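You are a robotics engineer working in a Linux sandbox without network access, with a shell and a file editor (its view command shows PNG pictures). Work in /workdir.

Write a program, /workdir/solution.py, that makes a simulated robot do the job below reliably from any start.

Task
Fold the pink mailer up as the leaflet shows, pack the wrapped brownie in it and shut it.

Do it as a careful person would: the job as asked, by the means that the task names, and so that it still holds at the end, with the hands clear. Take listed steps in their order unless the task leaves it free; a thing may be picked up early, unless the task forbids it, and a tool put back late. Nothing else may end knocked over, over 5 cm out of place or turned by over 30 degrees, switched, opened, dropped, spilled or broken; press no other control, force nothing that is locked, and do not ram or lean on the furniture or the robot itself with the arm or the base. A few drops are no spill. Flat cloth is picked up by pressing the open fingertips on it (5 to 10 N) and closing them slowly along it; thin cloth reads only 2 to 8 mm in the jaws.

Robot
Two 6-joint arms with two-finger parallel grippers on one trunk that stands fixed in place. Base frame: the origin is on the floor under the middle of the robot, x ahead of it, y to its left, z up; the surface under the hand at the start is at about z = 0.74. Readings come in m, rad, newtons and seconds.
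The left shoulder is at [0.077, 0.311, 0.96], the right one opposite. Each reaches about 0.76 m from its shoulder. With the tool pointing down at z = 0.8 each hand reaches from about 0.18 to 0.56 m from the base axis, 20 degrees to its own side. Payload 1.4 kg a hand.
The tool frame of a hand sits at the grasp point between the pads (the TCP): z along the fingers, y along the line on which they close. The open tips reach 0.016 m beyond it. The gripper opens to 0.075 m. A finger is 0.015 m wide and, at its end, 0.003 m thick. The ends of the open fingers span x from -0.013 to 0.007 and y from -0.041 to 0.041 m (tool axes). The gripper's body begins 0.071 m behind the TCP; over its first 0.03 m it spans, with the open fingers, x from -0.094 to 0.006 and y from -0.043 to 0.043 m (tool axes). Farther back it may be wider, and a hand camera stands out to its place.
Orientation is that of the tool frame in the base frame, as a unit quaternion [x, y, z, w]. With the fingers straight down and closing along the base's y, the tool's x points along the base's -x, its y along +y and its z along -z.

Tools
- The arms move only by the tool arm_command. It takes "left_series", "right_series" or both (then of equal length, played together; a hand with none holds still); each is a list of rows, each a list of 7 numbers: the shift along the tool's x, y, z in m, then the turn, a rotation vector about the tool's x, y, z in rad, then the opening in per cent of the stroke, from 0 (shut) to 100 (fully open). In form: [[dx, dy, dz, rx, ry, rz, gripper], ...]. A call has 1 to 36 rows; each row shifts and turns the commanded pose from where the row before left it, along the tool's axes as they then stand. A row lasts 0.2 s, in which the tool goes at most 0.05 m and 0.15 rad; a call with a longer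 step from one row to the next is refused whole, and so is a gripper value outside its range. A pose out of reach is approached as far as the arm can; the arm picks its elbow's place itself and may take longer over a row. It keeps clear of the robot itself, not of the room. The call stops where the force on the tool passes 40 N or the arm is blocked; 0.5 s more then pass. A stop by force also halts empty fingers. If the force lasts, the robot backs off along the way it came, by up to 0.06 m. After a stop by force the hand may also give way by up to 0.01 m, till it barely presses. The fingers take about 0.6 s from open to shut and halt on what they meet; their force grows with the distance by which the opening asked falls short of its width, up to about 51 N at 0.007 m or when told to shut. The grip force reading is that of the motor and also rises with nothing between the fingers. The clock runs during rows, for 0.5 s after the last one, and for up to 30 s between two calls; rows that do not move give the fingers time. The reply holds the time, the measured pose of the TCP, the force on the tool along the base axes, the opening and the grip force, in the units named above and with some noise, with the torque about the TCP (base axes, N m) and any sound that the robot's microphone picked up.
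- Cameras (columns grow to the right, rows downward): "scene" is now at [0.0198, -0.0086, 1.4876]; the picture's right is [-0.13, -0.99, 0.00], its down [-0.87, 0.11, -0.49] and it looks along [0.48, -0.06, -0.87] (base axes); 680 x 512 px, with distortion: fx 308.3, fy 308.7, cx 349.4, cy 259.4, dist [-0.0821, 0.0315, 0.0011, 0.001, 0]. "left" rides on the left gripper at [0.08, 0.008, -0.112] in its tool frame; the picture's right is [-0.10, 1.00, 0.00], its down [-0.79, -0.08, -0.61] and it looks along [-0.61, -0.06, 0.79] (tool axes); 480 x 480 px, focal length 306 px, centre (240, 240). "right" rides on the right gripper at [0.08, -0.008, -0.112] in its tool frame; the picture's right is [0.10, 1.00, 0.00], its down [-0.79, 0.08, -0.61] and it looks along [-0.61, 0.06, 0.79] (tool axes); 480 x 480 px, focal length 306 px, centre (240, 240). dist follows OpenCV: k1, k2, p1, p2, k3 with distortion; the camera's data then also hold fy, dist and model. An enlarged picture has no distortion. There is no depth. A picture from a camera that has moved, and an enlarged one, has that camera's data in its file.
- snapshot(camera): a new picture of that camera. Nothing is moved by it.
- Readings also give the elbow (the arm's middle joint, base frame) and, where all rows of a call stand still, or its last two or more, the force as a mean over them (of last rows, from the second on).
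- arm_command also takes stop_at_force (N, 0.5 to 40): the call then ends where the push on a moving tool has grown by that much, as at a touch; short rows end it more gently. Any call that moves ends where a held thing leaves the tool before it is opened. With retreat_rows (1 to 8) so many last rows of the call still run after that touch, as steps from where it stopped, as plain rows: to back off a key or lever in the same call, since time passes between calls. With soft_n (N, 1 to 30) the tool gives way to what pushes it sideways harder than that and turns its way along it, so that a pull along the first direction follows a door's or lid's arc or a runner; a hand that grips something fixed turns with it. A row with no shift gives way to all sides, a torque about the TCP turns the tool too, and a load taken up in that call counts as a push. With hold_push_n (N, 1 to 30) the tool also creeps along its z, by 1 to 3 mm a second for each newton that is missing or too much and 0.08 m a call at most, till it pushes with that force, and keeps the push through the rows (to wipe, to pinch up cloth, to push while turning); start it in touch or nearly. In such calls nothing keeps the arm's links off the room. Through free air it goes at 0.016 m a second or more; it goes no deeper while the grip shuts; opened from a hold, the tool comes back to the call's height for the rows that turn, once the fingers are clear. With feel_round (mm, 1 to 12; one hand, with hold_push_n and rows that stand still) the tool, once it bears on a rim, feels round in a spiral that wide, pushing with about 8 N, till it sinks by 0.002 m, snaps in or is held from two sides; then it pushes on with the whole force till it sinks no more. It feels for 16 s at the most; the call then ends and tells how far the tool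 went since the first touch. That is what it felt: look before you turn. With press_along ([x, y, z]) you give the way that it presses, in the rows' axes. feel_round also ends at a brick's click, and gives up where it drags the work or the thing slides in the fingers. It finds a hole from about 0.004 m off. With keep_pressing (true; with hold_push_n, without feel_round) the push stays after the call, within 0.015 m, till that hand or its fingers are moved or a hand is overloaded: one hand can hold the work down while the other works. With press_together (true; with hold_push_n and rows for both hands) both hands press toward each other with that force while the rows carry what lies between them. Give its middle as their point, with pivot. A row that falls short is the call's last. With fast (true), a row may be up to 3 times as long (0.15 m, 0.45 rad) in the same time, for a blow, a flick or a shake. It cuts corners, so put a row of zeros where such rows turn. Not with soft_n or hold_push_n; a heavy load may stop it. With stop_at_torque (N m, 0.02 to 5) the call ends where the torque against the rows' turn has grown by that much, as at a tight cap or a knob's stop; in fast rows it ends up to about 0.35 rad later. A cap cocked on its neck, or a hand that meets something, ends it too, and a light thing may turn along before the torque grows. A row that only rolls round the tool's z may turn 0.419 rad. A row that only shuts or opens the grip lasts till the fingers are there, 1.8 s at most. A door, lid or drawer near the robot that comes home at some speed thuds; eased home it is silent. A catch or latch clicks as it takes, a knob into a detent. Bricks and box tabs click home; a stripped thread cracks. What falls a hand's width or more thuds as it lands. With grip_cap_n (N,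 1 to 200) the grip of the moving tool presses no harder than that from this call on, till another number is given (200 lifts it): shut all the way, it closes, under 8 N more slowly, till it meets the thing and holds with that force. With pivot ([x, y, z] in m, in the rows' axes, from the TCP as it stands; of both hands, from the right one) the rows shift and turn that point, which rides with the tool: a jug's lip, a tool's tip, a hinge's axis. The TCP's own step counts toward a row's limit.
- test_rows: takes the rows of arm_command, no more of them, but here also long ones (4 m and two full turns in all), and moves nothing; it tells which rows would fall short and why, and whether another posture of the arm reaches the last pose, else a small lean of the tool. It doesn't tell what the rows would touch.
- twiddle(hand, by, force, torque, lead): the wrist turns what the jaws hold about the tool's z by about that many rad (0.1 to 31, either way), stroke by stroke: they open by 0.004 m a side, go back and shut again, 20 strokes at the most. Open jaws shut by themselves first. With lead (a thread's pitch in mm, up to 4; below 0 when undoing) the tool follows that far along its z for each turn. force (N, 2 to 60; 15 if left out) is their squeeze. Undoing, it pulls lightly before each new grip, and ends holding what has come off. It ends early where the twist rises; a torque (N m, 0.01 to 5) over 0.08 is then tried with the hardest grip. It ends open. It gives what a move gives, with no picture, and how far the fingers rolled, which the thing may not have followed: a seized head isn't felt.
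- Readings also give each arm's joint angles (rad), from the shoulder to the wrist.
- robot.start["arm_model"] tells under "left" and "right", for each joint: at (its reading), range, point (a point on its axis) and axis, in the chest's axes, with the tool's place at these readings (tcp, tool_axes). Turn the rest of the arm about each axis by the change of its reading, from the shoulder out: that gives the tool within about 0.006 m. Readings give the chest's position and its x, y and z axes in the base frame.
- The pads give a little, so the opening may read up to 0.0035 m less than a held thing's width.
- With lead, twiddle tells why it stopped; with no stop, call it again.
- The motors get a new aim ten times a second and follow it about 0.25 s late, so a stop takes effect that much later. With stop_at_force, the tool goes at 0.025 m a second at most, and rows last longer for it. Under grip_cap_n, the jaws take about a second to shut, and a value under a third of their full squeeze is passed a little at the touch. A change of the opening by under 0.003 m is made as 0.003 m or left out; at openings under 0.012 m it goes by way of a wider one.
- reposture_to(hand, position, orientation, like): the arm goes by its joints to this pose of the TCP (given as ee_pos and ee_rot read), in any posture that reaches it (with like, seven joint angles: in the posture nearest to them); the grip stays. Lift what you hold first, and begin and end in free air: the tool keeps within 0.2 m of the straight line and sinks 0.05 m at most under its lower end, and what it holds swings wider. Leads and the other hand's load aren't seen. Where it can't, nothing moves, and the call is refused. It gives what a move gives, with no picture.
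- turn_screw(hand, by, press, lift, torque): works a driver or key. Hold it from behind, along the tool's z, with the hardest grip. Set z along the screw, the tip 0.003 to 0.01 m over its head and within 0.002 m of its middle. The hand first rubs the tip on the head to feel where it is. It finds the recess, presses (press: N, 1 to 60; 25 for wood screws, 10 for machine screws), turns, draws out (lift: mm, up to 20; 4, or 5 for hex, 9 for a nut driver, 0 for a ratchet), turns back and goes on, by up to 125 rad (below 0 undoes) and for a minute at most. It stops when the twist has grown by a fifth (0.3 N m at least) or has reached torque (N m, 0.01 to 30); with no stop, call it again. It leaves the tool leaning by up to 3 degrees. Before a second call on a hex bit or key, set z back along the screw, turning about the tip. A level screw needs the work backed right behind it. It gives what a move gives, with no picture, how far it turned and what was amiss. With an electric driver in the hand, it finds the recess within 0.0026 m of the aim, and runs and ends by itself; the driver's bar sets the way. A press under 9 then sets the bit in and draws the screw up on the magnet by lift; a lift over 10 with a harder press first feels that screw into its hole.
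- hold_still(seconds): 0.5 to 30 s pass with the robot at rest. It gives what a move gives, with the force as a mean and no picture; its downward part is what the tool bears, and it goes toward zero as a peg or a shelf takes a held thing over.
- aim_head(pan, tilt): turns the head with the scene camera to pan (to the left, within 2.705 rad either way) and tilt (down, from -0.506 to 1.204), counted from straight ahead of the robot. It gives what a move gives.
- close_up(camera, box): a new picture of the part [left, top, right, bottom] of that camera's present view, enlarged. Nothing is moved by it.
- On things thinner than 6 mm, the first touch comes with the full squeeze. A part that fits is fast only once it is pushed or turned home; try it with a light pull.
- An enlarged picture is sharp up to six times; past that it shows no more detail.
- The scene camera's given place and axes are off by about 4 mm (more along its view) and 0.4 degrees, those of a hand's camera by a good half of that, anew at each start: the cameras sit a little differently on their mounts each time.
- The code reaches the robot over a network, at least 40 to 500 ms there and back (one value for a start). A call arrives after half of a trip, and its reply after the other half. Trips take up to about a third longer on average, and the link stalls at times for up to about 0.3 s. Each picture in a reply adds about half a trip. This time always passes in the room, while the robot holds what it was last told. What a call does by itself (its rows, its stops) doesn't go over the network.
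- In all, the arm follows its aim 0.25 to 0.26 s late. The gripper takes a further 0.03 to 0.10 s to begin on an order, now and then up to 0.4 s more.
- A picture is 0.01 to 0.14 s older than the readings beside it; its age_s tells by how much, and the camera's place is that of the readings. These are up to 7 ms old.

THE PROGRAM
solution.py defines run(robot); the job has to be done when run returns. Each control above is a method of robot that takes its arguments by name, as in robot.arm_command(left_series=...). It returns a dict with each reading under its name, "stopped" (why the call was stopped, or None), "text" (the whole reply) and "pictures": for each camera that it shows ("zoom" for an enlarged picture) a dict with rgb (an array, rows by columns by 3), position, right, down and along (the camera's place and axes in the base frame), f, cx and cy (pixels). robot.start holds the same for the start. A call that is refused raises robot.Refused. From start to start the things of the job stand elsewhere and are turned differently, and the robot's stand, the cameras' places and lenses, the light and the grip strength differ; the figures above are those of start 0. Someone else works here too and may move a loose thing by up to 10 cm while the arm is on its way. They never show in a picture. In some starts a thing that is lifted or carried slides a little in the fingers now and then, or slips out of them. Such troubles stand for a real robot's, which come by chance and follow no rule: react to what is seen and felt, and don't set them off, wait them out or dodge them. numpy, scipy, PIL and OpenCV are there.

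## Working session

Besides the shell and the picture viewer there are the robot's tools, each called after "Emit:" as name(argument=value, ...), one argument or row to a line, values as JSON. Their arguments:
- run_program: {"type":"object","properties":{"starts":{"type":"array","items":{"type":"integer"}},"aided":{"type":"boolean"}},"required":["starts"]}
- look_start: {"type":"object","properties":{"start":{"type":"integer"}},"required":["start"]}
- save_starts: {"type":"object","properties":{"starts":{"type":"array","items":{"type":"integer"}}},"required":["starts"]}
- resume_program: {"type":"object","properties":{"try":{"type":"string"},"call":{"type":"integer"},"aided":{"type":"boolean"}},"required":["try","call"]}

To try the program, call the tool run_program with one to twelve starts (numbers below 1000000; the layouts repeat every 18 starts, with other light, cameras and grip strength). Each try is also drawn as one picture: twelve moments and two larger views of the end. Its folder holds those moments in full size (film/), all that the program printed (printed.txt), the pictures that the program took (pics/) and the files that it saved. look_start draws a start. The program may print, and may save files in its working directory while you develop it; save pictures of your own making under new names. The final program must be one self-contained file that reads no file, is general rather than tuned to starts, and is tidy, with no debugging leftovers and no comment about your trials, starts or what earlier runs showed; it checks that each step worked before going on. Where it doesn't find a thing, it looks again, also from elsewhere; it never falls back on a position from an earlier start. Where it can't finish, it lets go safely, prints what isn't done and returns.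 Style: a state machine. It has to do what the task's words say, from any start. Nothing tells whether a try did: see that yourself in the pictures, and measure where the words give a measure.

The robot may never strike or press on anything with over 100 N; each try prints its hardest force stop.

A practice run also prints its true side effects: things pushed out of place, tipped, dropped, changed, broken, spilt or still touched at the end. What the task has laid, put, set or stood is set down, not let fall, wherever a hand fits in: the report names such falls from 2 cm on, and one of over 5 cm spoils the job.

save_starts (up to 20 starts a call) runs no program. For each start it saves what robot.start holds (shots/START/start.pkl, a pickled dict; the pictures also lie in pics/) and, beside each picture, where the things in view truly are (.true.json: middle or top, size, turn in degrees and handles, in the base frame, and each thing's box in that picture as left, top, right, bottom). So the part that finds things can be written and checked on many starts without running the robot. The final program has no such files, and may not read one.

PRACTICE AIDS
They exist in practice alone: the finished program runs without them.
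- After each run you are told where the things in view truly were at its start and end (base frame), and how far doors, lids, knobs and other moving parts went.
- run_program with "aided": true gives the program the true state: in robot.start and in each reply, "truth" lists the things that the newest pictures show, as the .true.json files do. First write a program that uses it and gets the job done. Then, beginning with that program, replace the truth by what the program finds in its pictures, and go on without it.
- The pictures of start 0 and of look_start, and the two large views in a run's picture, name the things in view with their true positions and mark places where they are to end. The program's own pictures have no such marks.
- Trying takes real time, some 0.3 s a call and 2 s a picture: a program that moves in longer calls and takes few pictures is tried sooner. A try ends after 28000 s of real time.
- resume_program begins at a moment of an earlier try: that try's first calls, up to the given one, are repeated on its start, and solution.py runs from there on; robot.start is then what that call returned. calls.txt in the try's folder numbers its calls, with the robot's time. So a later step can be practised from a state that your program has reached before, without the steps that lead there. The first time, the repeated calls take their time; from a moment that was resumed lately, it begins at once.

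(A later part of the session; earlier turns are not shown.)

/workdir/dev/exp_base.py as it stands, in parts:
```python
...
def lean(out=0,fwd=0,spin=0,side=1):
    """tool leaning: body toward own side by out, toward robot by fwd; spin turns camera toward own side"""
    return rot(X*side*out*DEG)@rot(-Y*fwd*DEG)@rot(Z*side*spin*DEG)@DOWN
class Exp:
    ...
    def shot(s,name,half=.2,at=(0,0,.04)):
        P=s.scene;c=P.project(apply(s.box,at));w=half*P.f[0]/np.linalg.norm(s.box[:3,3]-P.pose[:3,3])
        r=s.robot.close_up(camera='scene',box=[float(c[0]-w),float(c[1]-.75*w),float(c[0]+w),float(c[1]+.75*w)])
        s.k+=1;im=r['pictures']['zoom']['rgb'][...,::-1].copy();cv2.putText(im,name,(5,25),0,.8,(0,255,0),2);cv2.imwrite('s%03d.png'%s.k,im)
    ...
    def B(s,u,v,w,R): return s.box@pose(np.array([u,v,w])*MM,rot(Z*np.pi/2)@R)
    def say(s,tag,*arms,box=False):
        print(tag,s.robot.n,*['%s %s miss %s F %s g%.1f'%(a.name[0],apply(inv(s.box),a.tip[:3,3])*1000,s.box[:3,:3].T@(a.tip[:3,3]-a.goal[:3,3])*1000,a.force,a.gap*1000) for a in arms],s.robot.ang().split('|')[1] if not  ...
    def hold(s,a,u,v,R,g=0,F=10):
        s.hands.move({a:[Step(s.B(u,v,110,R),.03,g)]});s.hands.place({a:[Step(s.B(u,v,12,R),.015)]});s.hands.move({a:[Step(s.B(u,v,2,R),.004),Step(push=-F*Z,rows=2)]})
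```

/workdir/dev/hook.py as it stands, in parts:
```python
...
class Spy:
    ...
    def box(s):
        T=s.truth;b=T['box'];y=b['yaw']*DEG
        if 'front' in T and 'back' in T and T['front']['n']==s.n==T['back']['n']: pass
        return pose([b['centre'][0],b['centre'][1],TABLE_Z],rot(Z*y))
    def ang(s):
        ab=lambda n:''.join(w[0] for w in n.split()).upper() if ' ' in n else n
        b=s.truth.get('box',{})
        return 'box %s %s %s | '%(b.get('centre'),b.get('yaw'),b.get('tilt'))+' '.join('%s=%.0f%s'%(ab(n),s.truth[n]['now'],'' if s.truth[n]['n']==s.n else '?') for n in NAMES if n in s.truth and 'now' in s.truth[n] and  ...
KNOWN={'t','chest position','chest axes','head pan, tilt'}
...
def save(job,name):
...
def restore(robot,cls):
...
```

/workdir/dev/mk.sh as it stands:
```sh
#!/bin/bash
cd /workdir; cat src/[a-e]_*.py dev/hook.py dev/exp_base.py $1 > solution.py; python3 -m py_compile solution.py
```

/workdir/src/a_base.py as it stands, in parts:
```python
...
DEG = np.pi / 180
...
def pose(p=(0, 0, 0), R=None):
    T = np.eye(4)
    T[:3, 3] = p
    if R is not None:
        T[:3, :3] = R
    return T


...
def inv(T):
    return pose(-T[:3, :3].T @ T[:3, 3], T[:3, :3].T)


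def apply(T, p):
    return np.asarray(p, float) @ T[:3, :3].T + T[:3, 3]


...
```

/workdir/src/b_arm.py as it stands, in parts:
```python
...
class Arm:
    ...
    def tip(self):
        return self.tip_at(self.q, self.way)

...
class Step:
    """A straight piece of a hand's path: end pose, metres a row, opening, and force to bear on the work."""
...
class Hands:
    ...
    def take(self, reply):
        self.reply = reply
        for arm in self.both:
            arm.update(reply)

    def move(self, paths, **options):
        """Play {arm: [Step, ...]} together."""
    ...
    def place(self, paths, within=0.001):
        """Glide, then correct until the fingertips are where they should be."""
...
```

View /workdir/view/rect.png

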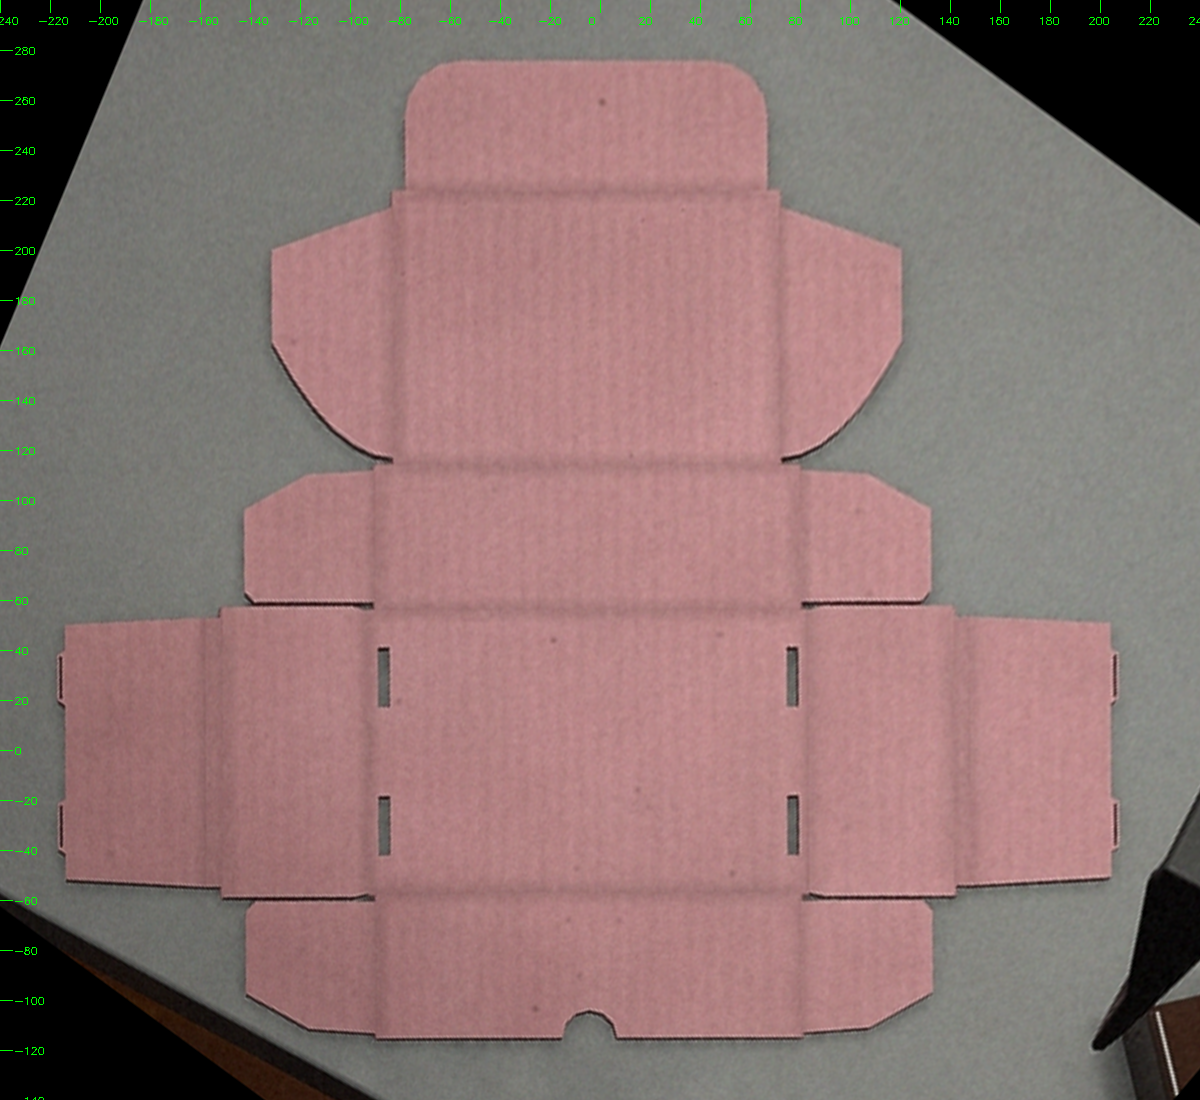

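View /workdir/view/b.png

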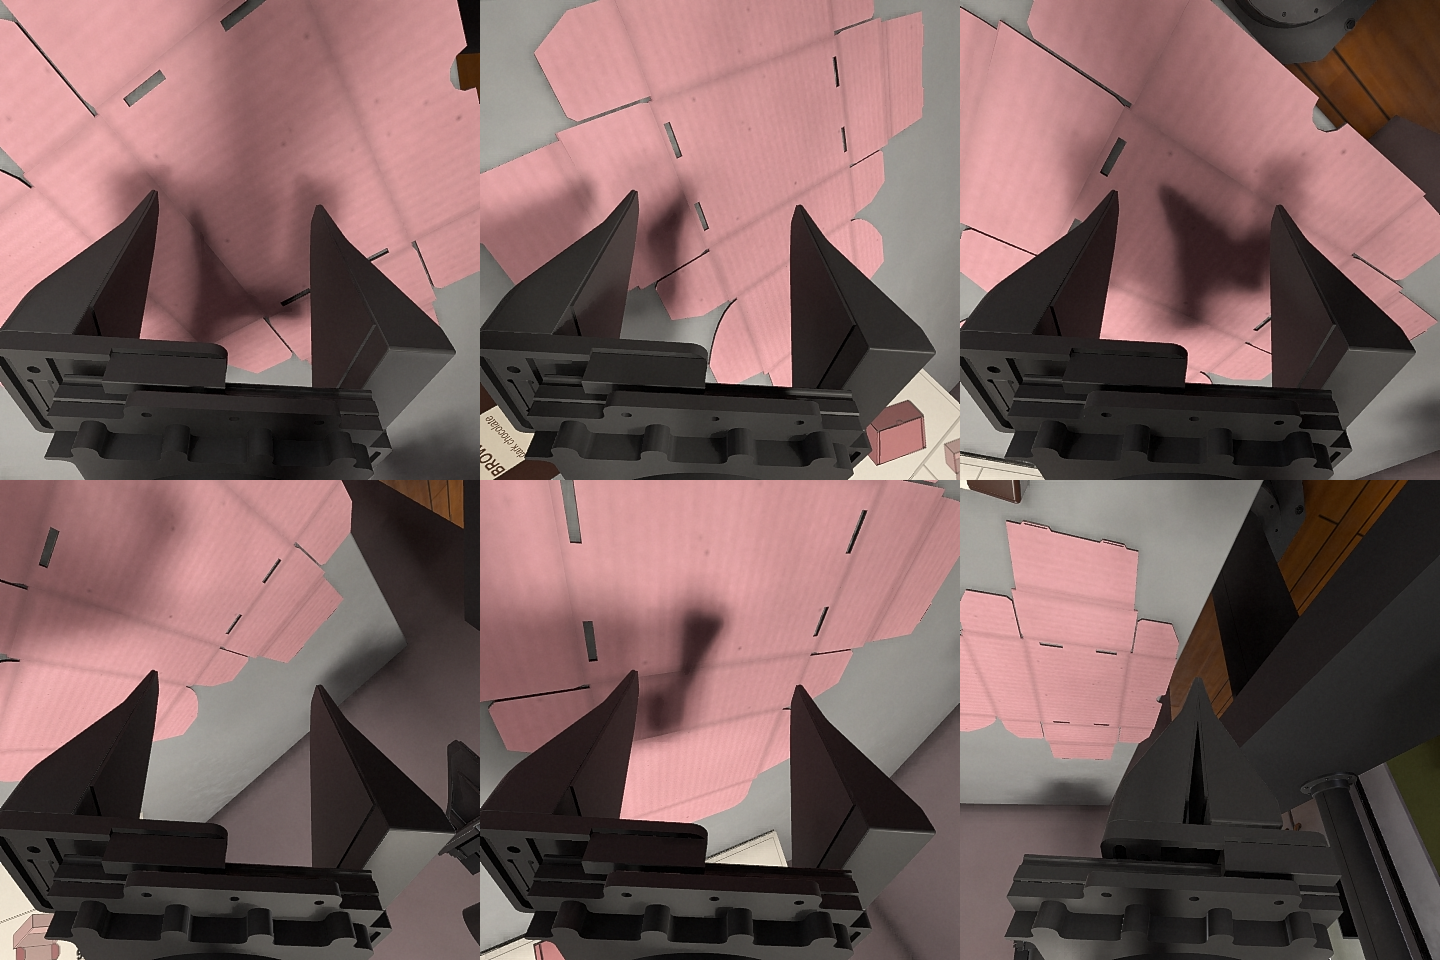

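```bash
cd /workdir; ls runs/002_start0 runs/002_start0/pics runs/008_start5 runs/008_start5/* | head -80
```

```text
runs/008_start5/calls.txt
runs/008_start5/film.png
runs/008_start5/printed.txt
runs/008_start5/solution.py

runs/002_start0:
blank.png
calls.txt
film
film.png
leaf.png
leaf1.png
leaf2.png
leaf3.png
pics
printed.txt
solution.py

runs/002_start0/pics:
000_left.json
000_left.png
000_right.json
000_right.png
000_scene.json
000_scene.png
001_zoom.json
001_zoom.png
002_zoom.json
002_zoom.png
003_zoom.json
003_zoom.png
004_zoom.json
004_zoom.png
005_zoom.json
005_zoom.png

runs/008_start5:
calls.txt
film
film.png
printed.txt
solution.py

runs/008_start5/film:
00_0s.png
01_13s.png
02_18s.png
03_35s.png
04_47s.png
05_61s.png
06_69s.png
07_83s.png
08_100s.png
09_112s.png
10_123s.png
11_132s.png
```

View /workdir/runs/002_start0/leaf.png

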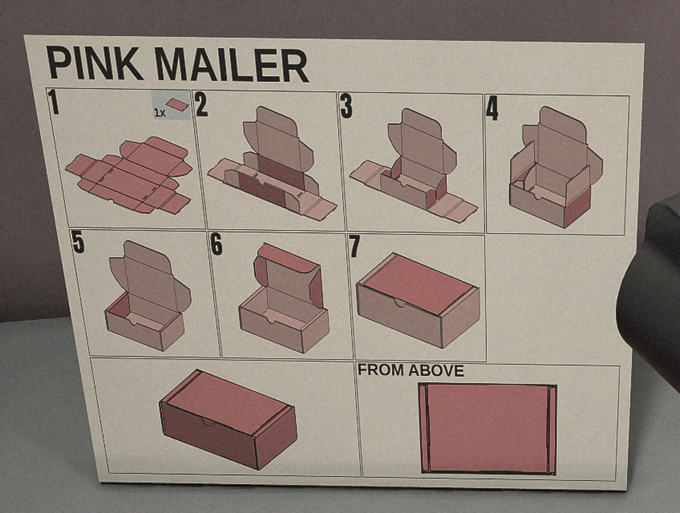

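View /workdir/runs/008_start5/film.png

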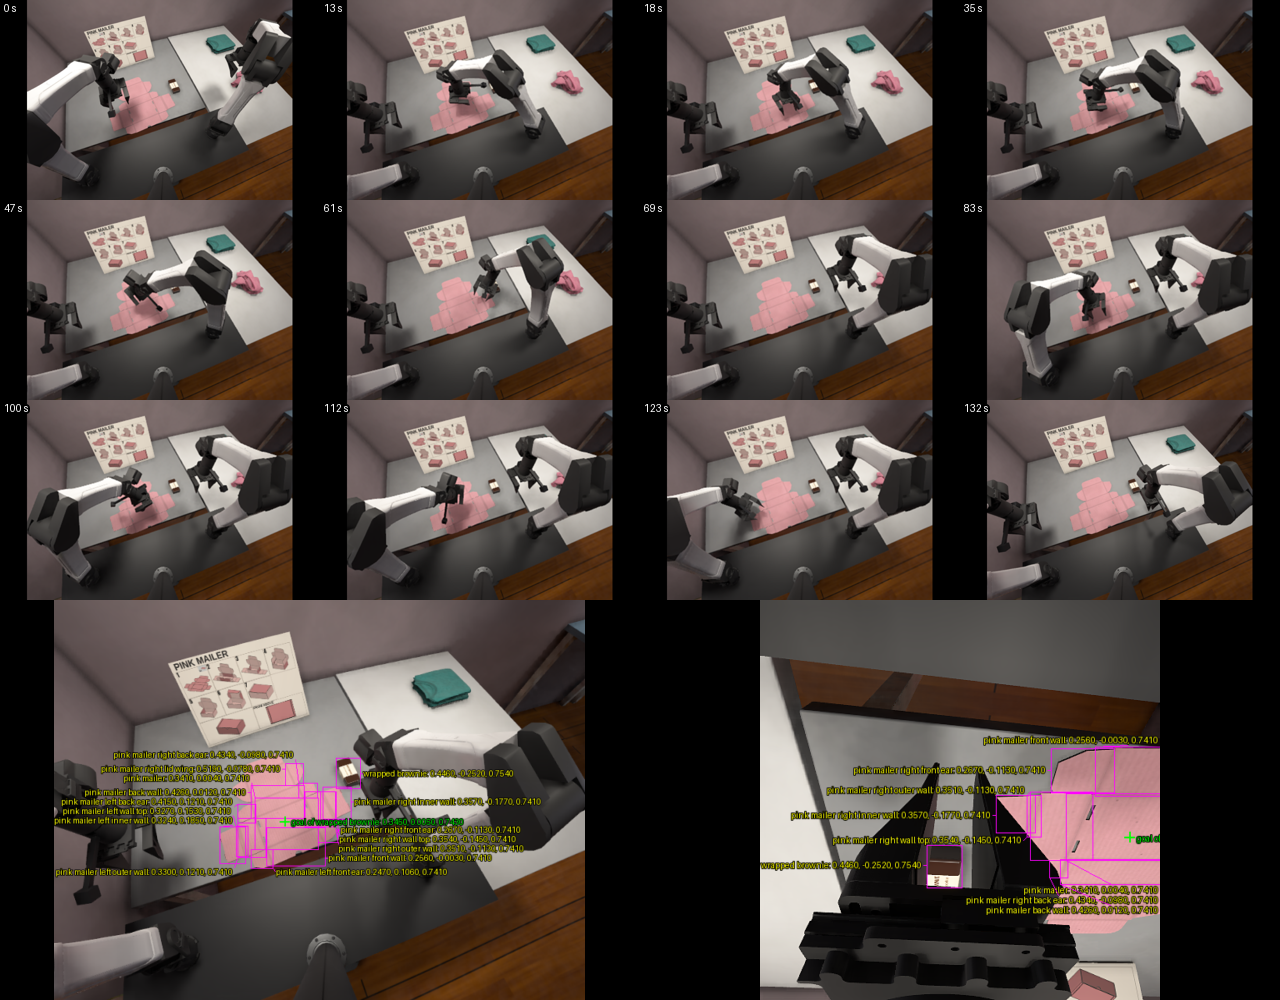

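```bash
cd /workdir; cat >> dev/exp_base.py <<'E'
    def F(s,a,u,v,w,R,g=100,which=None):
        """pose with the lower finger's end at u,v,w"""
        k=-a.side if which is None else which
        return s.B(u,v,w,R)@pose([0,-k*g*.000375,0])
    def sayf(s,tag,a,which=None,box=False):
        k=-a.side if which is None else which
        p=apply(inv(s.box)@a.tip,[0,k*a.gap/2,0])*1000;m=s.box[:3,:3].T@(a.tip[:3,3]-a.goal[:3,3])*1000
        print(tag,s.robot.n,p,'miss',m,'g%.1f'%(a.gap*1000),s.robot.ang().split('|')[1] if not box else s.robot.ang())
E
cat > dev/e.py <<'E'
def run(robot):
    s,tag=restore(robot,Exp)
    L,R=s.left,s.right;H=s.hands
    s.hold(R,30,0,lean(20,0,0,1));s.say('hold',R,box=True)
    for o in(50,25):
        O=lean(o,0,0,-1)
        H.move({L:[Step(s.F(L,-225,0,50,O),.03,100)]})
        H.place({L:[Step(s.F(L,-222,0,6,O),.015)]})
        H.move({L:[Step(s.F(L,-222,0,-1,O),.003,push=-2*Z,rows=2)]});s.sayf('down',L)
        for u in(-212,-206,-200):
            H.move({L:[Step(s.F(L,u,0,-1,O),.003,push=-2*Z)]});s.sayf('in',L)
        for w in(4,10,20):
            H.move({L:[Step(s.F(L,-200,0,w,O),.003)]});s.sayf('up',L)
        s.shot('o%d'%o,.15,(-.15,0,.02))
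        H.move({L:[Step(s.F(L,-230,0,25,O),.01)]});s.sayf('off',L,box=True)
E
dev/mk.sh dev/e.py
```

```text
(no output)
```

Emit:
resume_program(
  try="007_start5",
  call=44,
  aided=true,
)

```text
start 5: the program ran to its end; ended at 177 s after 29 calls; force stops 0; side effects: mailer is still touched; picture: runs/011_start5/film.png
truly, at the start (base frame, m): pink mailer middle [0.341, 0.004, 0.741], turned -85.0 degrees; wrapped brownie middle [0.446, -0.252, 0.754], turned -179.0 degrees; pink mailer inside top [0.345, 0.005, 0.743], turned -85.0 degrees; pink mailer left outer wall middle [0.33, 0.121, 0.741], turned to -0.0 degrees (shut 90.0, open 0.0); pink mailer left wall top middle [0.327, 0.153, 0.741], turned to 0.0 degrees (shut 90.0, open 0.0); pink mailer left front ear middle [0.247, 0.106, 0.741], turned to -0.0 degrees (shut 90.0, open 0.0); pink mailer left inner wall middle [0.324, 0.185, 0.741], turned to 0.0 degrees (shut 90.0, open 0.0); pink mailer left back ear middle [0.415, 0.121, 0.741], turned to 0.0 degrees (shut 90.0, open 0.0); pink mailer front wall middle [0.256, -0.003, 0.741], turned to 0.0 degrees (shut 90.0, open 0.0); pink mailer back wall middle [0.426, 0.012, 0.741], turned to -0.0 degrees (shut 90.0, open 0.0); pink mailer left lid wing middle [0.501, 0.117, 0.741], turned to 0.0 degrees (shut 90.0, open 0.0); pink mailer lid middle [0.509, 0.02, 0.741], turned to -0.0 degrees (shut 90.0, open 0.0); pink mailer right outer wall middle [0.351, -0.113, 0.741], turned to -0.0 degrees (shut 90.0, open 0.0); pink mailer right front ear middle [0.267, -0.113, 0.741], turned to -0.0 degrees (shut 90.0, open 0.0); pink mailer right back ear middle [0.434, -0.098, 0.741], turned to 0.0 degrees (shut 90.0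, open 0.0); pink mailer right wall top middle [0.354, -0.145, 0.741], turned to 0.0 degrees (shut 90.0, open 0.0)
truly, at the end (base frame, m): pink mailer middle [0.341, 0.004, 0.741], turned -85.0 degrees; wrapped brownie middle [0.446, -0.252, 0.754], turned -179.0 degrees; pink mailer inside top [0.345, 0.004, 0.743], turned -85.0 degrees; pink mailer left inner wall middle [0.324, 0.185, 0.742], turned to 0.0 degrees (shut 90.0, open 0.0); pink mailer left wall top middle [0.327, 0.153, 0.742], turned to 0.0 degrees (shut 90.0, open 0.0); pink mailer right outer wall middle [0.351, -0.113, 0.742], turned to 0.0 degrees (shut 90.0, open 0.0); pink mailer front wall middle [0.256, -0.004, 0.742], turned to 0.1 degrees (shut 90.0, open 0.0); pink mailer back wall middle [0.426, 0.012, 0.742], turned to 0.0 degrees (shut 90.0, open 0.0); pink mailer left outer wall middle [0.33, 0.121, 0.742], turned to 0.3 degrees (shut 90.0, open 0.0); pink mailer right front ear middle [0.267, -0.113, 0.742], turned to 0.0 degrees (shut 90.0, open 0.0); pink mailer right back ear middle [0.434, -0.098, 0.742], turned to 0.0 degrees (shut 90.0, open 0.0); pink mailer right wall top middle [0.354, -0.145, 0.742], turned to -0.0 degrees (shut 90.0, open 0.0); pink mailer left front ear middle [0.247, 0.106, 0.742], turned to 0.0 degrees (shut 90.0, open 0.0); pink mailer left back ear middle [0.415, 0.121, 0.742], turned to 0.0 degrees (shut 90.0, open 0.0); pink mailer right inner wall middle [0.357, -0.177, 0.742], turned to -0.0 degrees (shut 90.0, open 0.0); pink mailer lid middle [0.509, 0.019, 0.742], turned to 0.0 degrees (shut 90.0, open 0.0)
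truly, parts that move: pink mailer left outer wall turns from 90 (shut) to 0 (open) degrees: -0 at the start, -0 to 0.3 on the way, 0.3 at the end; pink mailer left wall top turns from 90 (shut) to 0 (open) degrees: 0 at the start, 0 to 0 on the way, 0 at the end; pink mailer left front ear turns from 90 (shut) to 0 (open) degrees: -0 at the start, -0 to -0 on the way, 0 at the end; pink mailer left inner wall turns from 90 (shut) to 0 (open) degrees: 0 at the start, 0 to 0 on the way, 0 at the end; pink mailer left back ear turns from 90 (shut) to 0 (open) degrees: 0 at the start, 0 to 0 on the way, 0 at the end; pink mailer front wall turns from 90 (shut) to 0 (open) degrees: 0 at the start, 0 to 0.1 on the way, 0.1 at the end; pink mailer back wall turns from 90 (shut) to 0 (open) degrees: -0 at the start, -0 to -0 on the way, 0 at the end; pink mailer left lid wing turns from 90 (shut) to 0 (open) degrees: 0 at the start, 0 to 0 on the way, 0 at the end
restored /workdir/state/cal_44_129.5_234929139.pkl 0.0000
hold 48 r [30.5 -0.3  0.6] miss [ 0.5 -0.3 -1.4] F [ 0.3  1.6 13.5] g0.0 box [0.341, 0.004, 0.741] -85.0 0 | 
down 54 [-222.5   -0.5    1.7] miss [-0.5 -0.3  2.5] g74.8  
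in 55 [-218.1    1.3    0.9] miss [-5.8  1.4  1.6] g74.8  
in 56 [-215.7    2.6    1.8] miss [-9.4  3.5  2.4] g74.8  
in 57 [-208.7    3.8    1.2] miss [-8.1  3.9  1.5] g74.8  
up 58 [-208.6    1.3    1.3] miss [-7.7  1.6 -3.5] g75.0  
up 59 [-200.9    1.    10.2] miss [-0.8  0.9  0.1] g75.0  
up 60 [-200.8    0.3   19.3] miss [-0.7  0.2 -0.8] g75.0  
off 62 [-229.1    2.2   25.3] miss [0.8 2.1 0.3] g75.0 box [0.341, 0.004, 0.741] -85.0 0 | 
down 65 [-223.2   -1.6    0.8] miss [-1.2 -1.7  1.5] g74.8  
in 66 [-222.    -2.7    0. ] miss [-9.4 -2.1 -0.1] g75.0  
in 67 [-222.5   -2.9   -0.2] miss [-15.7  -2.2  -1. ] g75.0  
in 68 [-222.3   -2.9   -0.1] miss [-21.2  -2.1  -1.6] g75.0  
up 69 [-205.8   -1.2    2.8] miss [-5.4 -1.1 -2.1] g75.0  
up 70 [-200.3    0.3    8.9] miss [-0.3  0.4 -1. ] g75.0  
up 71 [-200.4    0.    19.2] miss [-0.4  0.1 -0.8] g75.0  
off 73 [-229.7   -1.3   24.1] miss [ 0.4 -1.1 -1. ] g75.0 box [0.341, 0.004, 0.741] -85.0 0 |
```

```bash
cd /workdir; sed -i "s/'%s=%.0f%s'%(ab(n)/'%s=%.1f%s'%(ab(n)/; s/and abs(s.truth\[n\]\['now'\])>=1)/and abs(s.truth[n]['now'])>=.5)/" dev/hook.py
cat > dev/e.py <<'E'
def run(robot):
    s,tag=restore(robot,Exp)
    L,R=s.left,s.right;H=s.hands
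    s.hold(R,30,0,lean(20,0,0,1),F=15);s.say('hold',R,box=True);U=s.box[:3,0]
    save(s,'heldR')
    for o,F in((15,6),(35,6)):
        O=lean(o,0,0,-1)
        H.move({L:[Step(s.F(L,-225,0,50,O),.03,100)]})
        H.place({L:[Step(s.F(L,-213,0,6,O),.015)]})
        H.move({L:[Step(s.F(L,-213,0,0,O),.003,push=-1*Z,rows=2)]});s.sayf('down',L)
        H.move({L:[Step(s.F(L,-209,0,0,O),.003,push=U*F,rows=3)]});s.sayf('in',L)
        for w in(3,6,12,25):
            H.move({L:[Step(s.F(L,-209+w*w/240,0,w,O),.002,push=U*F*(1-w/30))]});s.sayf('up',L)
        s.shot('o%d'%o,.15,(-.15,0,.02))
        H.move({L:[Step(s.F(L,-230,0,25,O),.01)]});s.sayf('off',L,box=True)
E
dev/mk.sh dev/e.py
```

```text
(no output)
```

Emit:
resume_program(
  try="007_start5",
  call=44,
  aided=true,
)

```text
start 5: the program ran to its end; ended at 173 s after 26 calls; force stops 0; side effects: mailer is still touched; picture: runs/012_start5/film.png
truly, at the start (base frame, m): pink mailer middle [0.341, 0.004, 0.741], turned -85.0 degrees; wrapped brownie middle [0.446, -0.252, 0.754], turned -179.0 degrees; pink mailer inside top [0.345, 0.005, 0.743], turned -85.0 degrees; pink mailer left outer wall middle [0.33, 0.121, 0.741], turned to -0.0 degrees (shut 90.0, open 0.0); pink mailer left wall top middle [0.327, 0.153, 0.741], turned to 0.0 degrees (shut 90.0, open 0.0); pink mailer left front ear middle [0.247, 0.106, 0.741], turned to -0.0 degrees (shut 90.0, open 0.0); pink mailer left inner wall middle [0.324, 0.185, 0.741], turned to 0.0 degrees (shut 90.0, open 0.0); pink mailer left back ear middle [0.415, 0.121, 0.741], turned to 0.0 degrees (shut 90.0, open 0.0); pink mailer front wall middle [0.256, -0.003, 0.741], turned to 0.0 degrees (shut 90.0, open 0.0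); pink mailer back wall middle [0.426, 0.012, 0.741], turned to -0.0 degrees (shut 90.0, open 0.0); pink mailer left lid wing middle [0.501, 0.117, 0.741], turned to 0.0 degrees (shut 90.0, open 0.0); pink mailer lid middle [0.509, 0.02, 0.741], turned to -0.0 degrees (shut 90.0, open 0.0); pink mailer right outer wall middle [0.351, -0.113, 0.741], turned to -0.0 degrees (shut 90.0, open 0.0); pink mailer right front ear middle [0.267, -0.113, 0.741], turned to -0.0 degrees (shut 90.0, open 0.0); pink mailer right back ear middle [0.434, -0.098, 0.741], turned to 0.0 degrees (shut 90.0, open 0.0); pink mailer right wall top middle [0.354, -0.145, 0.741], turned to 0.0 degrees (shut 90.0, open 0.0)
truly, at the end (base frame, m): pink mailer middle [0.341, 0.004, 0.741], turned -85.0 degrees; wrapped brownie middle [0.446, -0.252, 0.754], turned -179.0 degrees; pink mailer inside top [0.345, 0.004, 0.743], turned -85.0 degrees; pink mailer left inner wall middle [0.324, 0.185, 0.743], turned to 1.1 degrees (shut 90.0, open 0.0); pink mailer right outer wall middle [0.351, -0.113, 0.742], turned to 0.1 degrees (shut 90.0, open 0.0); pink mailer left wall top middle [0.327, 0.153, 0.742], turned to 1.0 degrees (shut 90.0, open 0.0); pink mailer back wall middle [0.426, 0.012, 0.741], turned to 0.0 degrees (shut 90.0, open 0.0); pink mailer front wall middle [0.256, -0.004, 0.742], turned to 0.2 degrees (shut 90.0, open 0.0); pink mailer left outer wall middle [0.33, 0.121, 0.741], turned to 0.0 degrees (shut 90.0, open 0.0); pink mailer right back ear middle [0.434, -0.098, 0.741], turned to 0.0 degrees (shut 90.0, open 0.0); pink mailer right front ear middle [0.267, -0.113, 0.742], turned to 0.0 degrees (shut 90.0, open 0.0); pink mailer right wall top middle [0.354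, -0.145, 0.742], turned to -0.0 degrees (shut 90.0, open 0.0); pink mailer left back ear middle [0.415, 0.121, 0.742], turned to 0.0 degrees (shut 90.0, open 0.0); pink mailer left front ear middle [0.247, 0.106, 0.742], turned to 0.0 degrees (shut 90.0, open 0.0); pink mailer right inner wall middle [0.357, -0.177, 0.742], turned to -0.0 degrees (shut 90.0, open 0.0); pink mailer lid middle [0.509, 0.019, 0.742], turned to -0.0 degrees (shut 90.0, open 0.0)
truly, parts that move: pink mailer left outer wall turns from 90 (shut) to 0 (open) degrees: -0 at the start, -0 to 4.2 on the way, 0 at the end; pink mailer left wall top turns from 90 (shut) to 0 (open) degrees: 0 at the start, 0 to 2.7 on the way, 1 at the end; pink mailer left front ear turns from 90 (shut) to 0 (open) degrees: -0 at the start, -0 to -0 on the way, 0 at the end; pink mailer left inner wall turns from 90 (shut) to 0 (open) degrees: 0 at the start, 0 to 2.3 on the way, 1.1 at the end; pink mailer left back ear turns from 90 (shut) to 0 (open) degrees: 0 at the start, 0 to 0 on the way, 0 at the end; pink mailer front wall turns from 90 (shut) to 0 (open) degrees: 0 at the start, 0 to 0.2 on the way, 0.2 at the end; pink mailer back wall turns from 90 (shut) to 0 (open) degrees: -0 at the start, -0 to -0 on the way, 0 at the end; pink mailer left lid wing turns from 90 (shut) to 0 (open) degrees: 0 at the start, 0 to 0 on the way, 0 at the end
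restored /workdir/state/cal_44_129.5_234929139.pkl 0.0000
hold 47 r [32.  -0.7  0.1] miss [ 2.  -0.7 -1.9] F [ 1.6  0.4 19. ] g0.0 box [0.341, 0.004, 0.741] -85.0 0 | 
== ckpt heldR call 47 t 137.6
down 53 [-214.     0.9    0.1] miss [-1.   0.9 -0. ] g74.8  
in 54 [-207.4   -0.3   -0.3] miss [ 1.5 -0.3  0.1] g75.0  
up 55 [-206.6    0.3    2.8] miss [2.3 0.3 0.3] g75.0  LO=1.6
up 56 [-206.6    0.4    5.3] miss [ 2.1  0.4 -0.3] g75.0  LO=2.1 LT=1.0 LI=0.8
up 57 [-206.5    0.5   12.6] miss [1.8 0.5 1. ] g75.0  LO=3.9 LT=2.7 LI=2.3
up 58 [-204.2    2.    25.2] miss [2.2 2.  0.5] g75.0  LT=0.8 LI=0.9
off 60 [-229.8    0.8   25.3] miss [0.2 0.9 0.3] g75.0 box [0.341, 0.004, 0.741] -85.0 0 | LT=0.8 LI=0.9
down 63 [-213.    -1.     1.2] miss [-0.1 -0.8  1.1] g74.8  LT=0.8 LI=0.9
in 64 [-207.6   -1.     1.4] miss [ 1.  -0.9  1.9] g75.0  LT=0.7 LI=0.8
up 65 [-206.9   -0.7    3.7] miss [ 1.8 -0.7  1.1] g75.0  LO=1.3 LT=0.7 LI=0.8
up 66 [-206.9   -1.6    6.2] miss [ 1.7 -1.6  0.5] g75.0  LO=2.5 LT=1.0 LI=0.8
up 67 [-206.9   -1.7   11.9] miss [ 1.3 -1.5  0.2] g75.0  LO=4.2 LT=2.3 LI=1.9
up 68 [-205.     0.    25.2] miss [1.3 0.1 0.4] g75.0  LT=1.0 LI=1.1
off 70 [-229.5    0.4   24.6] miss [ 0.6  0.5 -0.5] g75.0 box [0.341, 0.004, 0.741] -85.0 0 | LT=1.0 LI=1.1
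```

```bash
cd /workdir; cat > dev/e.py <<'E'
def run(robot):
    s,tag=restore(robot,Exp)
    L,R=s.left,s.right;H=s.hands;U=s.box[:3,0]
    O=lean(20,0,0,-1);v=78
    def P(th,r,O=O,off=0): return s.F(L,-85.2-r*np.cos(th*DEG)-off*np.sin(th*DEG),v,r*np.sin(th*DEG)-off*np.cos(th*DEG),O)
    def rad(th): return U*np.cos(th*DEG)-Z*np.sin(th*DEG)
    H.move({L:[Step(s.F(L,-150,v,50,O),.03,100)]})
    H.place({L:[Step(s.F(L,-141,v,6,O),.015)]})
    H.move({L:[Step(s.F(L,-141,v,0,O),.003,push=-1*Z,rows=2)]});s.sayf('down',L)
    H.move({L:[Step(P(0,51),.003,push=U*6,rows=3)]});s.sayf('in',L)
    t0=0
    for t1 in(15,30,45):
        H.move({L:[Step(P(t,51),.003,push=rad(t)*6) for t in range(t0+3,t1+1,3)]});s.sayf('arc',L);t0=t1
    H.move({L:[Step(P(45,51),rows=2),Step(P(45,70),.005)]});s.sayf('off',L);s.shot('a',.12,(-.1,.05,.02))
    H.take(s.robot.hold_still(seconds=5));s.sayf('5s',L)
    O=lean(60,0,0,-1)
    for t1 in(60,75,90,105,120,140,160):
        t0=s.robot.truth['left back ear']['now']
        if t0<8:break
        t0=max(t0-15,2)
        H.move({L:[Step(P(t0,70,O),.01),Step(P(t0,42,O),.006)]+[Step(P(t,42,O),.006) for t in np.linspace(t0,t1,12)[1:]]+[Step(rows=2)]});s.sayf('push',L)
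        if t1==105:s.shot('b',.12,(-.1,.05,.02))
        H.move({L:[Step(P(t,42,O),.01) for t in np.linspace(t1,t0+5,6)[1:]]+[Step(rows=2)]});s.sayf('  rel',L)
    H.take(s.robot.hold_still(seconds=20));s.sayf('20s',L)
E
dev/mk.sh dev/e.py
```

```text
(no output)
```

Emit:
resume_program(
  try="012_start5",
  call=47,
  aided=true,
)

```text
start 5: the program ran to its end; ended at 185 s after 14 calls; force stops 0; side effects: mailer is still touched; picture: runs/013_start5/film.png
truly, at the start (base frame, m): pink mailer middle [0.341, 0.004, 0.741], turned -85.0 degrees; wrapped brownie middle [0.446, -0.252, 0.754], turned -179.0 degrees; pink mailer inside top [0.345, 0.005, 0.743], turned -85.0 degrees; pink mailer left outer wall middle [0.33, 0.121, 0.741], turned to -0.0 degrees (shut 90.0, open 0.0); pink mailer left wall top middle [0.327, 0.153, 0.741], turned to 0.0 degrees (shut 90.0, open 0.0); pink mailer left front ear middle [0.247, 0.106, 0.741], turned to -0.0 degrees (shut 90.0, open 0.0); pink mailer left inner wall middle [0.324, 0.185, 0.741], turned to 0.0 degrees (shut 90.0, open 0.0); pink mailer left back ear middle [0.415, 0.121, 0.741], turned to 0.0 degrees (shut 90.0, open 0.0); pink mailer front wall middle [0.256, -0.003, 0.741], turned to 0.0 degrees (shut 90.0, open 0.0); pink mailer back wall middle [0.426, 0.012, 0.741], turned to -0.0 degrees (shut 90.0, open 0.0); pink mailer left lid wing middle [0.501, 0.117, 0.741], turned to 0.0 degrees (shut 90.0, open 0.0); pink mailer lid middle [0.509, 0.02, 0.741], turned to -0.0 degrees (shut 90.0, open 0.0); pink mailer right outer wall middle [0.351, -0.113, 0.741], turned to -0.0 degrees (shut 90.0, open 0.0); pink mailer right front ear middle [0.267, -0.113, 0.741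], turned to -0.0 degrees (shut 90.0, open 0.0); pink mailer right back ear middle [0.434, -0.098, 0.741], turned to 0.0 degrees (shut 90.0, open 0.0); pink mailer right wall top middle [0.354, -0.145, 0.741], turned to 0.0 degrees (shut 90.0, open 0.0)
truly, at the end (base frame, m): pink mailer middle [0.341, 0.004, 0.741], turned -85.0 degrees; wrapped brownie middle [0.446, -0.252, 0.754], turned -179.0 degrees; pink mailer inside top [0.345, 0.004, 0.743], turned -85.0 degrees; pink mailer left back ear middle [0.415, 0.121, 0.743], turned to 4.3 degrees (shut 90.0, open 0.0); pink mailer right outer wall middle [0.351, -0.113, 0.742], turned to 0.0 degrees (shut 90.0, open 0.0); pink mailer back wall middle [0.426, 0.012, 0.741], turned to 0.0 degrees (shut 90.0, open 0.0); pink mailer front wall middle [0.256, -0.003, 0.742], turned to 0.1 degrees (shut 90.0, open 0.0); pink mailer left outer wall middle [0.33, 0.121, 0.741], turned to 0.0 degrees (shut 90.0, open 0.0); pink mailer right back ear middle [0.434, -0.098, 0.742], turned to 0.0 degrees (shut 90.0, open 0.0); pink mailer right front ear middle [0.267, -0.113, 0.742], turned to 0.0 degrees (shut 90.0, open 0.0); pink mailer right wall top middle [0.354, -0.145, 0.742], turned to -0.0 degrees (shut 90.0, open 0.0); pink mailer left wall top middle [0.328, 0.153, 0.742], turned to -0.0 degrees (shut 90.0, open 0.0); pink mailer left lid wing middle [0.502, 0.117, 0.742], turned to -0.0 degrees (shut 90.0, open 0.0); pink mailer left inner wall middle [0.325, 0.185, 0.742], turned to -0.0 degrees (shut 90.0, open 0.0); pink mailer right inner wall middle [0.357, -0.177, 0.742], turned to -0.0 degrees (shut 90.0, open 0.0); pink mailer lid middle [0.51, 0.019, 0.742], turned to -0.0 degrees (shut 90.0, open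 0.0)
truly, parts that move: pink mailer left outer wall turns from 90 (shut) to 0 (open) degrees: -0 at the start, -0 to -0 on the way, 0 at the end; pink mailer left wall top turns from 90 (shut) to 0 (open) degrees: 0 at the start, 0 to 0 on the way, -0 at the end; pink mailer left front ear turns from 90 (shut) to 0 (open) degrees: -0 at the start, -0 to -0 on the way, 0 at the end; pink mailer left inner wall turns from 90 (shut) to 0 (open) degrees: 0 at the start, 0 to 0 on the way, -0 at the end; pink mailer left back ear turns from 90 (shut) to 0 (open) degrees: 0 at the start, 0 to 20.7 on the way, 4.3 at the end; pink mailer front wall turns from 90 (shut) to 0 (open) degrees: 0 at the start, 0 to 0.1 on the way, 0.1 at the end; pink mailer back wall turns from 90 (shut) to 0 (open) degrees: -0 at the start, -0 to -0 on the way, 0 at the end; pink mailer left lid wing turns from 90 (shut) to 0 (open) degrees: 0 at the start, 0 to 0 on the way, -0 at the end
restored /workdir/state/heldR_47_137.6_235746207.pkl 0.0000
down 53 [-142.2   75.3    0.6] miss [-1.2 -2.6  0.5] g74.8  
in 54 [-135.2   76.4    0. ] miss [ 0.8 -1.6  0.5] g75.0  
arc 55 [-133.5   77.1    8.8] miss [ 0.9 -0.8 -4.1] g75.0  LBE=10.2
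arc 56 [-131.    77.2   18.2] miss [-1.6 -0.9 -7.5] g75.0  LBE=20.7
arc 57 [-106.5   78.6   29.4] miss [14.1  0.2 -5.1] g75.0  LBE=4.3
off 58 [-133.9   77.6   49. ] miss [ 0.8 -0.2 -0.5] g75.0  LBE=4.3
5s 60 [-134.3   76.1   49.4] miss [ 0.4 -1.7 -0.1] g75.0  LBE=4.3
20s 61 [-135.4   75.3   50.1] miss [-0.7 -2.5  0.6] g75.0  LBE=4.3
```

```bash
cd /workdir; cat > dev/e.py <<'E'
def run(robot):
    s,tag=restore(robot,Exp)
    L,R=s.left,s.right;H=s.hands;U=s.box[:3,0]
    O=lean(20,0,0,-1);v=78
    def P(th,r,O=O,off=0): return s.F(L,-85.2-r*np.cos(th*DEG)-off*np.sin(th*DEG),v,r*np.sin(th*DEG)-off*np.cos(th*DEG),O)
    def rad(th): return U*np.cos(th*DEG)-Z*np.sin(th*DEG)
    H.move({L:[Step(s.F(L,-150,v,50,O),.03,100)]})
    H.place({L:[Step(s.F(L,-141,v,6,O),.015)]})
    H.move({L:[Step(s.F(L,-141,v,0,O),.003,push=-1*Z,rows=2)]})
    H.move({L:[Step(P(0,51),.003,push=U*6,rows=3)]})
    H.move({L:[Step(P(t,51),.003,push=U*6) for t in range(3,26,3)]});s.sayf('arc',L)
    H.move({L:[Step(P(25,51),rows=2),Step(P(25,70),.005)]});s.sayf('off',L)
    O=lean(55,0,0,-1)
    H.place({L:[Step(s.F(L,-146,v,8,O),.015)]})
    H.move({L:[Step(s.F(L,-146,v,1.5,O),.003,push=-1*Z,rows=2)]});s.sayf('down',L)
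    H.move({L:[Step(s.F(L,-130,v,2,O),.003,push=U*2,rows=3)]});s.sayf('in',L)
    t0=10
    for t1 in(30,45,60,75,90,105,120,140,160):
        H.move({L:[Step(P(t,40,O),.006) for t in np.linspace(t0,t1,12)]+[Step(rows=2)]});s.sayf('push',L)
        if t1==105:s.shot('b',.12,(-.1,.05,.02))
        if s.robot.truth['left back ear']['now']<10:break
        t0=max(5,t1-70)
        H.move({L:[Step(P(t,40,O),.01) for t in np.linspace(t1,t0,6)[1:]]+[Step(rows=2)]});s.sayf('  rel',L)
    H.take(s.robot.hold_still(seconds=20));s.sayf('20s',L)
E
dev/mk.sh dev/e.py
```

```text
(no output)
```

Emit:
resume_program(
  try="012_start5",
  call=47,
  aided=true,
)

```text
start 5: the program ran to its end; ended at 191 s after 17 calls; force stops 0; side effects: mailer is still touched; picture: runs/014_start5/film.png
truly, at the start (base frame, m): pink mailer middle [0.341, 0.004, 0.741], turned -85.0 degrees; wrapped brownie middle [0.446, -0.252, 0.754], turned -179.0 degrees; pink mailer inside top [0.345, 0.005, 0.743], turned -85.0 degrees; pink mailer left outer wall middle [0.33, 0.121, 0.741], turned to -0.0 degrees (shut 90.0, open 0.0); pink mailer left wall top middle [0.327, 0.153, 0.741], turned to 0.0 degrees (shut 90.0, open 0.0); pink mailer left front ear middle [0.247, 0.106, 0.741], turned to -0.0 degrees (shut 90.0, open 0.0); pink mailer left inner wall middle [0.324, 0.185, 0.741], turned to 0.0 degrees (shut 90.0, open 0.0); pink mailer left back ear middle [0.415, 0.121, 0.741], turned to 0.0 degrees (shut 90.0, open 0.0); pink mailer front wall middle [0.256, -0.003, 0.741], turned to 0.0 degrees (shut 90.0, open 0.0); pink mailer back wall middle [0.426, 0.012, 0.741], turned to -0.0 degrees (shut 90.0, open 0.0); pink mailer left lid wing middle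 [0.501, 0.117, 0.741], turned to 0.0 degrees (shut 90.0, open 0.0); pink mailer lid middle [0.509, 0.02, 0.741], turned to -0.0 degrees (shut 90.0, open 0.0); pink mailer right outer wall middle [0.351, -0.113, 0.741], turned to -0.0 degrees (shut 90.0, open 0.0); pink mailer right front ear middle [0.267, -0.113, 0.741], turned to -0.0 degrees (shut 90.0, open 0.0); pink mailer right back ear middle [0.434, -0.098, 0.741], turned to 0.0 degrees (shut 90.0, open 0.0); pink mailer right wall top middle [0.354, -0.145, 0.741], turned to 0.0 degrees (shut 90.0, open 0.0)
truly, at the end (base frame, m): pink mailer middle [0.341, 0.004, 0.741], turned -85.0 degrees; wrapped brownie middle [0.446, -0.252, 0.754], turned -179.0 degrees; pink mailer inside top [0.345, 0.004, 0.743], turned -85.0 degrees; pink mailer left back ear middle [0.415, 0.121, 0.742], turned to 0.0 degrees (shut 90.0, open 0.0); pink mailer right outer wall middle [0.351, -0.113, 0.742], turned to 0.0 degrees (shut 90.0, open 0.0); pink mailer left outer wall middle [0.33, 0.121, 0.741], turned to 0.0 degrees (shut 90.0, open 0.0); pink mailer back wall middle [0.426, 0.012, 0.741], turned to 0.0 degrees (shut 90.0, open 0.0); pink mailer front wall middle [0.256, -0.004, 0.742], turned to 0.1 degrees (shut 90.0, open 0.0); pink mailer left wall top middle [0.327, 0.153, 0.742], turned to -0.0 degrees (shut 90.0, open 0.0); pink mailer right back ear middle [0.434, -0.098, 0.742], turned to 0.0 degrees (shut 90.0, open 0.0); pink mailer right front ear middle [0.267, -0.113, 0.742], turned to 0.0 degrees (shut 90.0, open 0.0); pink mailer left lid wing middle [0.502, 0.117, 0.742], turned to -0.0 degrees (shut 90.0, open 0.0); pink mailer right wall top middle [0.354, -0.145, 0.742], turned to -0.0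 degrees (shut 90.0, open 0.0); pink mailer left inner wall middle [0.325, 0.185, 0.742], turned to -0.0 degrees (shut 90.0, open 0.0); pink mailer right inner wall middle [0.357, -0.177, 0.742], turned to -0.0 degrees (shut 90.0, open 0.0); pink mailer lid middle [0.51, 0.019, 0.742], turned to -0.0 degrees (shut 90.0, open 0.0)
truly, parts that move: pink mailer left outer wall turns from 90 (shut) to 0 (open) degrees: -0 at the start, -0 to -0 on the way, 0 at the end; pink mailer left wall top turns from 90 (shut) to 0 (open) degrees: 0 at the start, 0 to 0 on the way, -0 at the end; pink mailer left front ear turns from 90 (shut) to 0 (open) degrees: -0 at the start, -0 to -0 on the way, 0 at the end; pink mailer left inner wall turns from 90 (shut) to 0 (open) degrees: 0 at the start, 0 to 0 on the way, -0 at the end; pink mailer left back ear turns from 90 (shut) to 0 (open) degrees: 0 at the start, 0 to 0.4 on the way, 0 at the end; pink mailer front wall turns from 90 (shut) to 0 (open) degrees: 0 at the start, 0 to 0.1 on the way, 0.1 at the end; pink mailer back wall turns from 90 (shut) to 0 (open) degrees: -0 at the start, -0 to -0 on the way, 0 at the end; pink mailer left lid wing turns from 90 (shut) to 0 (open) degrees: 0 at the start, 0 to 0 on the way, -0 at the end
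restored /workdir/state/heldR_47_137.6_235746207.pkl 0.0000
arc 55 [-109.2   79.2   26.3] miss [21.7  0.7  7.8] g75.0  
off 56 [-147.2   76.2   29.1] miss [ 1.5 -1.8 -0.5] g75.0  
down 61 [-146.2   75.8    2. ] miss [-0.2 -2.1  0.4] g74.8  
in 62 [-135.4   79.9    2. ] miss [-5.1  2.1 -0.2] g75.0  
push 63 [-122.1   76.    17.9] miss [-2.1 -1.9 -2.2] g75.0  
20s 64 [-121.5   74.8   19. ] miss [-1.5 -3.  -1.1] g75.0
```

```bash
cd /workdir; cat > dev/e.py <<'E'
def run(robot):
    s,tag=restore(robot,Exp)
    L,R=s.left,s.right;H=s.hands;U=s.box[:3,0]
    O=lean(10,0,0,-1);v=78
    def P(th,r,O=O,off=0): return s.F(L,-85.2-r*np.cos(th*DEG)-off*np.sin(th*DEG),v,r*np.sin(th*DEG)-off*np.cos(th*DEG),O)
    def rad(th): return U*np.cos(th*DEG)-Z*np.sin(th*DEG)
    H.move({L:[Step(s.F(L,-150,v,50,O),.03,100)]})
    H.place({L:[Step(s.F(L,-140,v,6,O),.015)]})
    H.move({L:[Step(s.F(L,-140,v,0,O),.003,push=-1*Z,rows=2)]});s.sayf('down',L)
    H.move({L:[Step(P(0,51),.003,push=U*8-1.5*Z,rows=4)]});s.sayf('in',L)
    for t in (4,8,12,16,20,25):
        H.move({L:[Step(P(t,51),.002,push=U*8-Z*8*np.tan(t*DEG)*.7)]});s.sayf('arc',L)
    H.move({L:[Step(P(25,51),rows=2),Step(P(25,70),.005)]});s.sayf('off',L)
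    O=lean(55,0,0,-1)
    H.place({L:[Step(s.F(L,-146,v,8,O),.015)]})
    H.move({L:[Step(s.F(L,-146,v,1.5,O),.003,push=-1*Z,rows=2)]});s.sayf('down',L)
    H.move({L:[Step(s.F(L,-130,v,2,O),.003,push=U*3-Z,rows=3)]});s.sayf('in',L)
    t0=10
    for t1 in(30,45,60,75,90,105,120,140,160):
        H.move({L:[Step(P(t,40,O),.006) for t in np.linspace(t0,t1,12)]+[Step(rows=2)]});s.sayf('push',L)
        if t1==105:s.shot('b',.12,(-.1,.05,.02))
        if s.robot.truth['left back ear']['now']<10:break
        t0=max(5,t1-70)
        H.move({L:[Step(P(t,40,O),.01) for t in np.linspace(t1,t0,6)[1:]]+[Step(rows=2)]});s.sayf('  rel',L)
    H.take(s.robot.hold_still(seconds=20));s.sayf('20s',L)
E
dev/mk.sh dev/e.py
```

```text
(no output)
```

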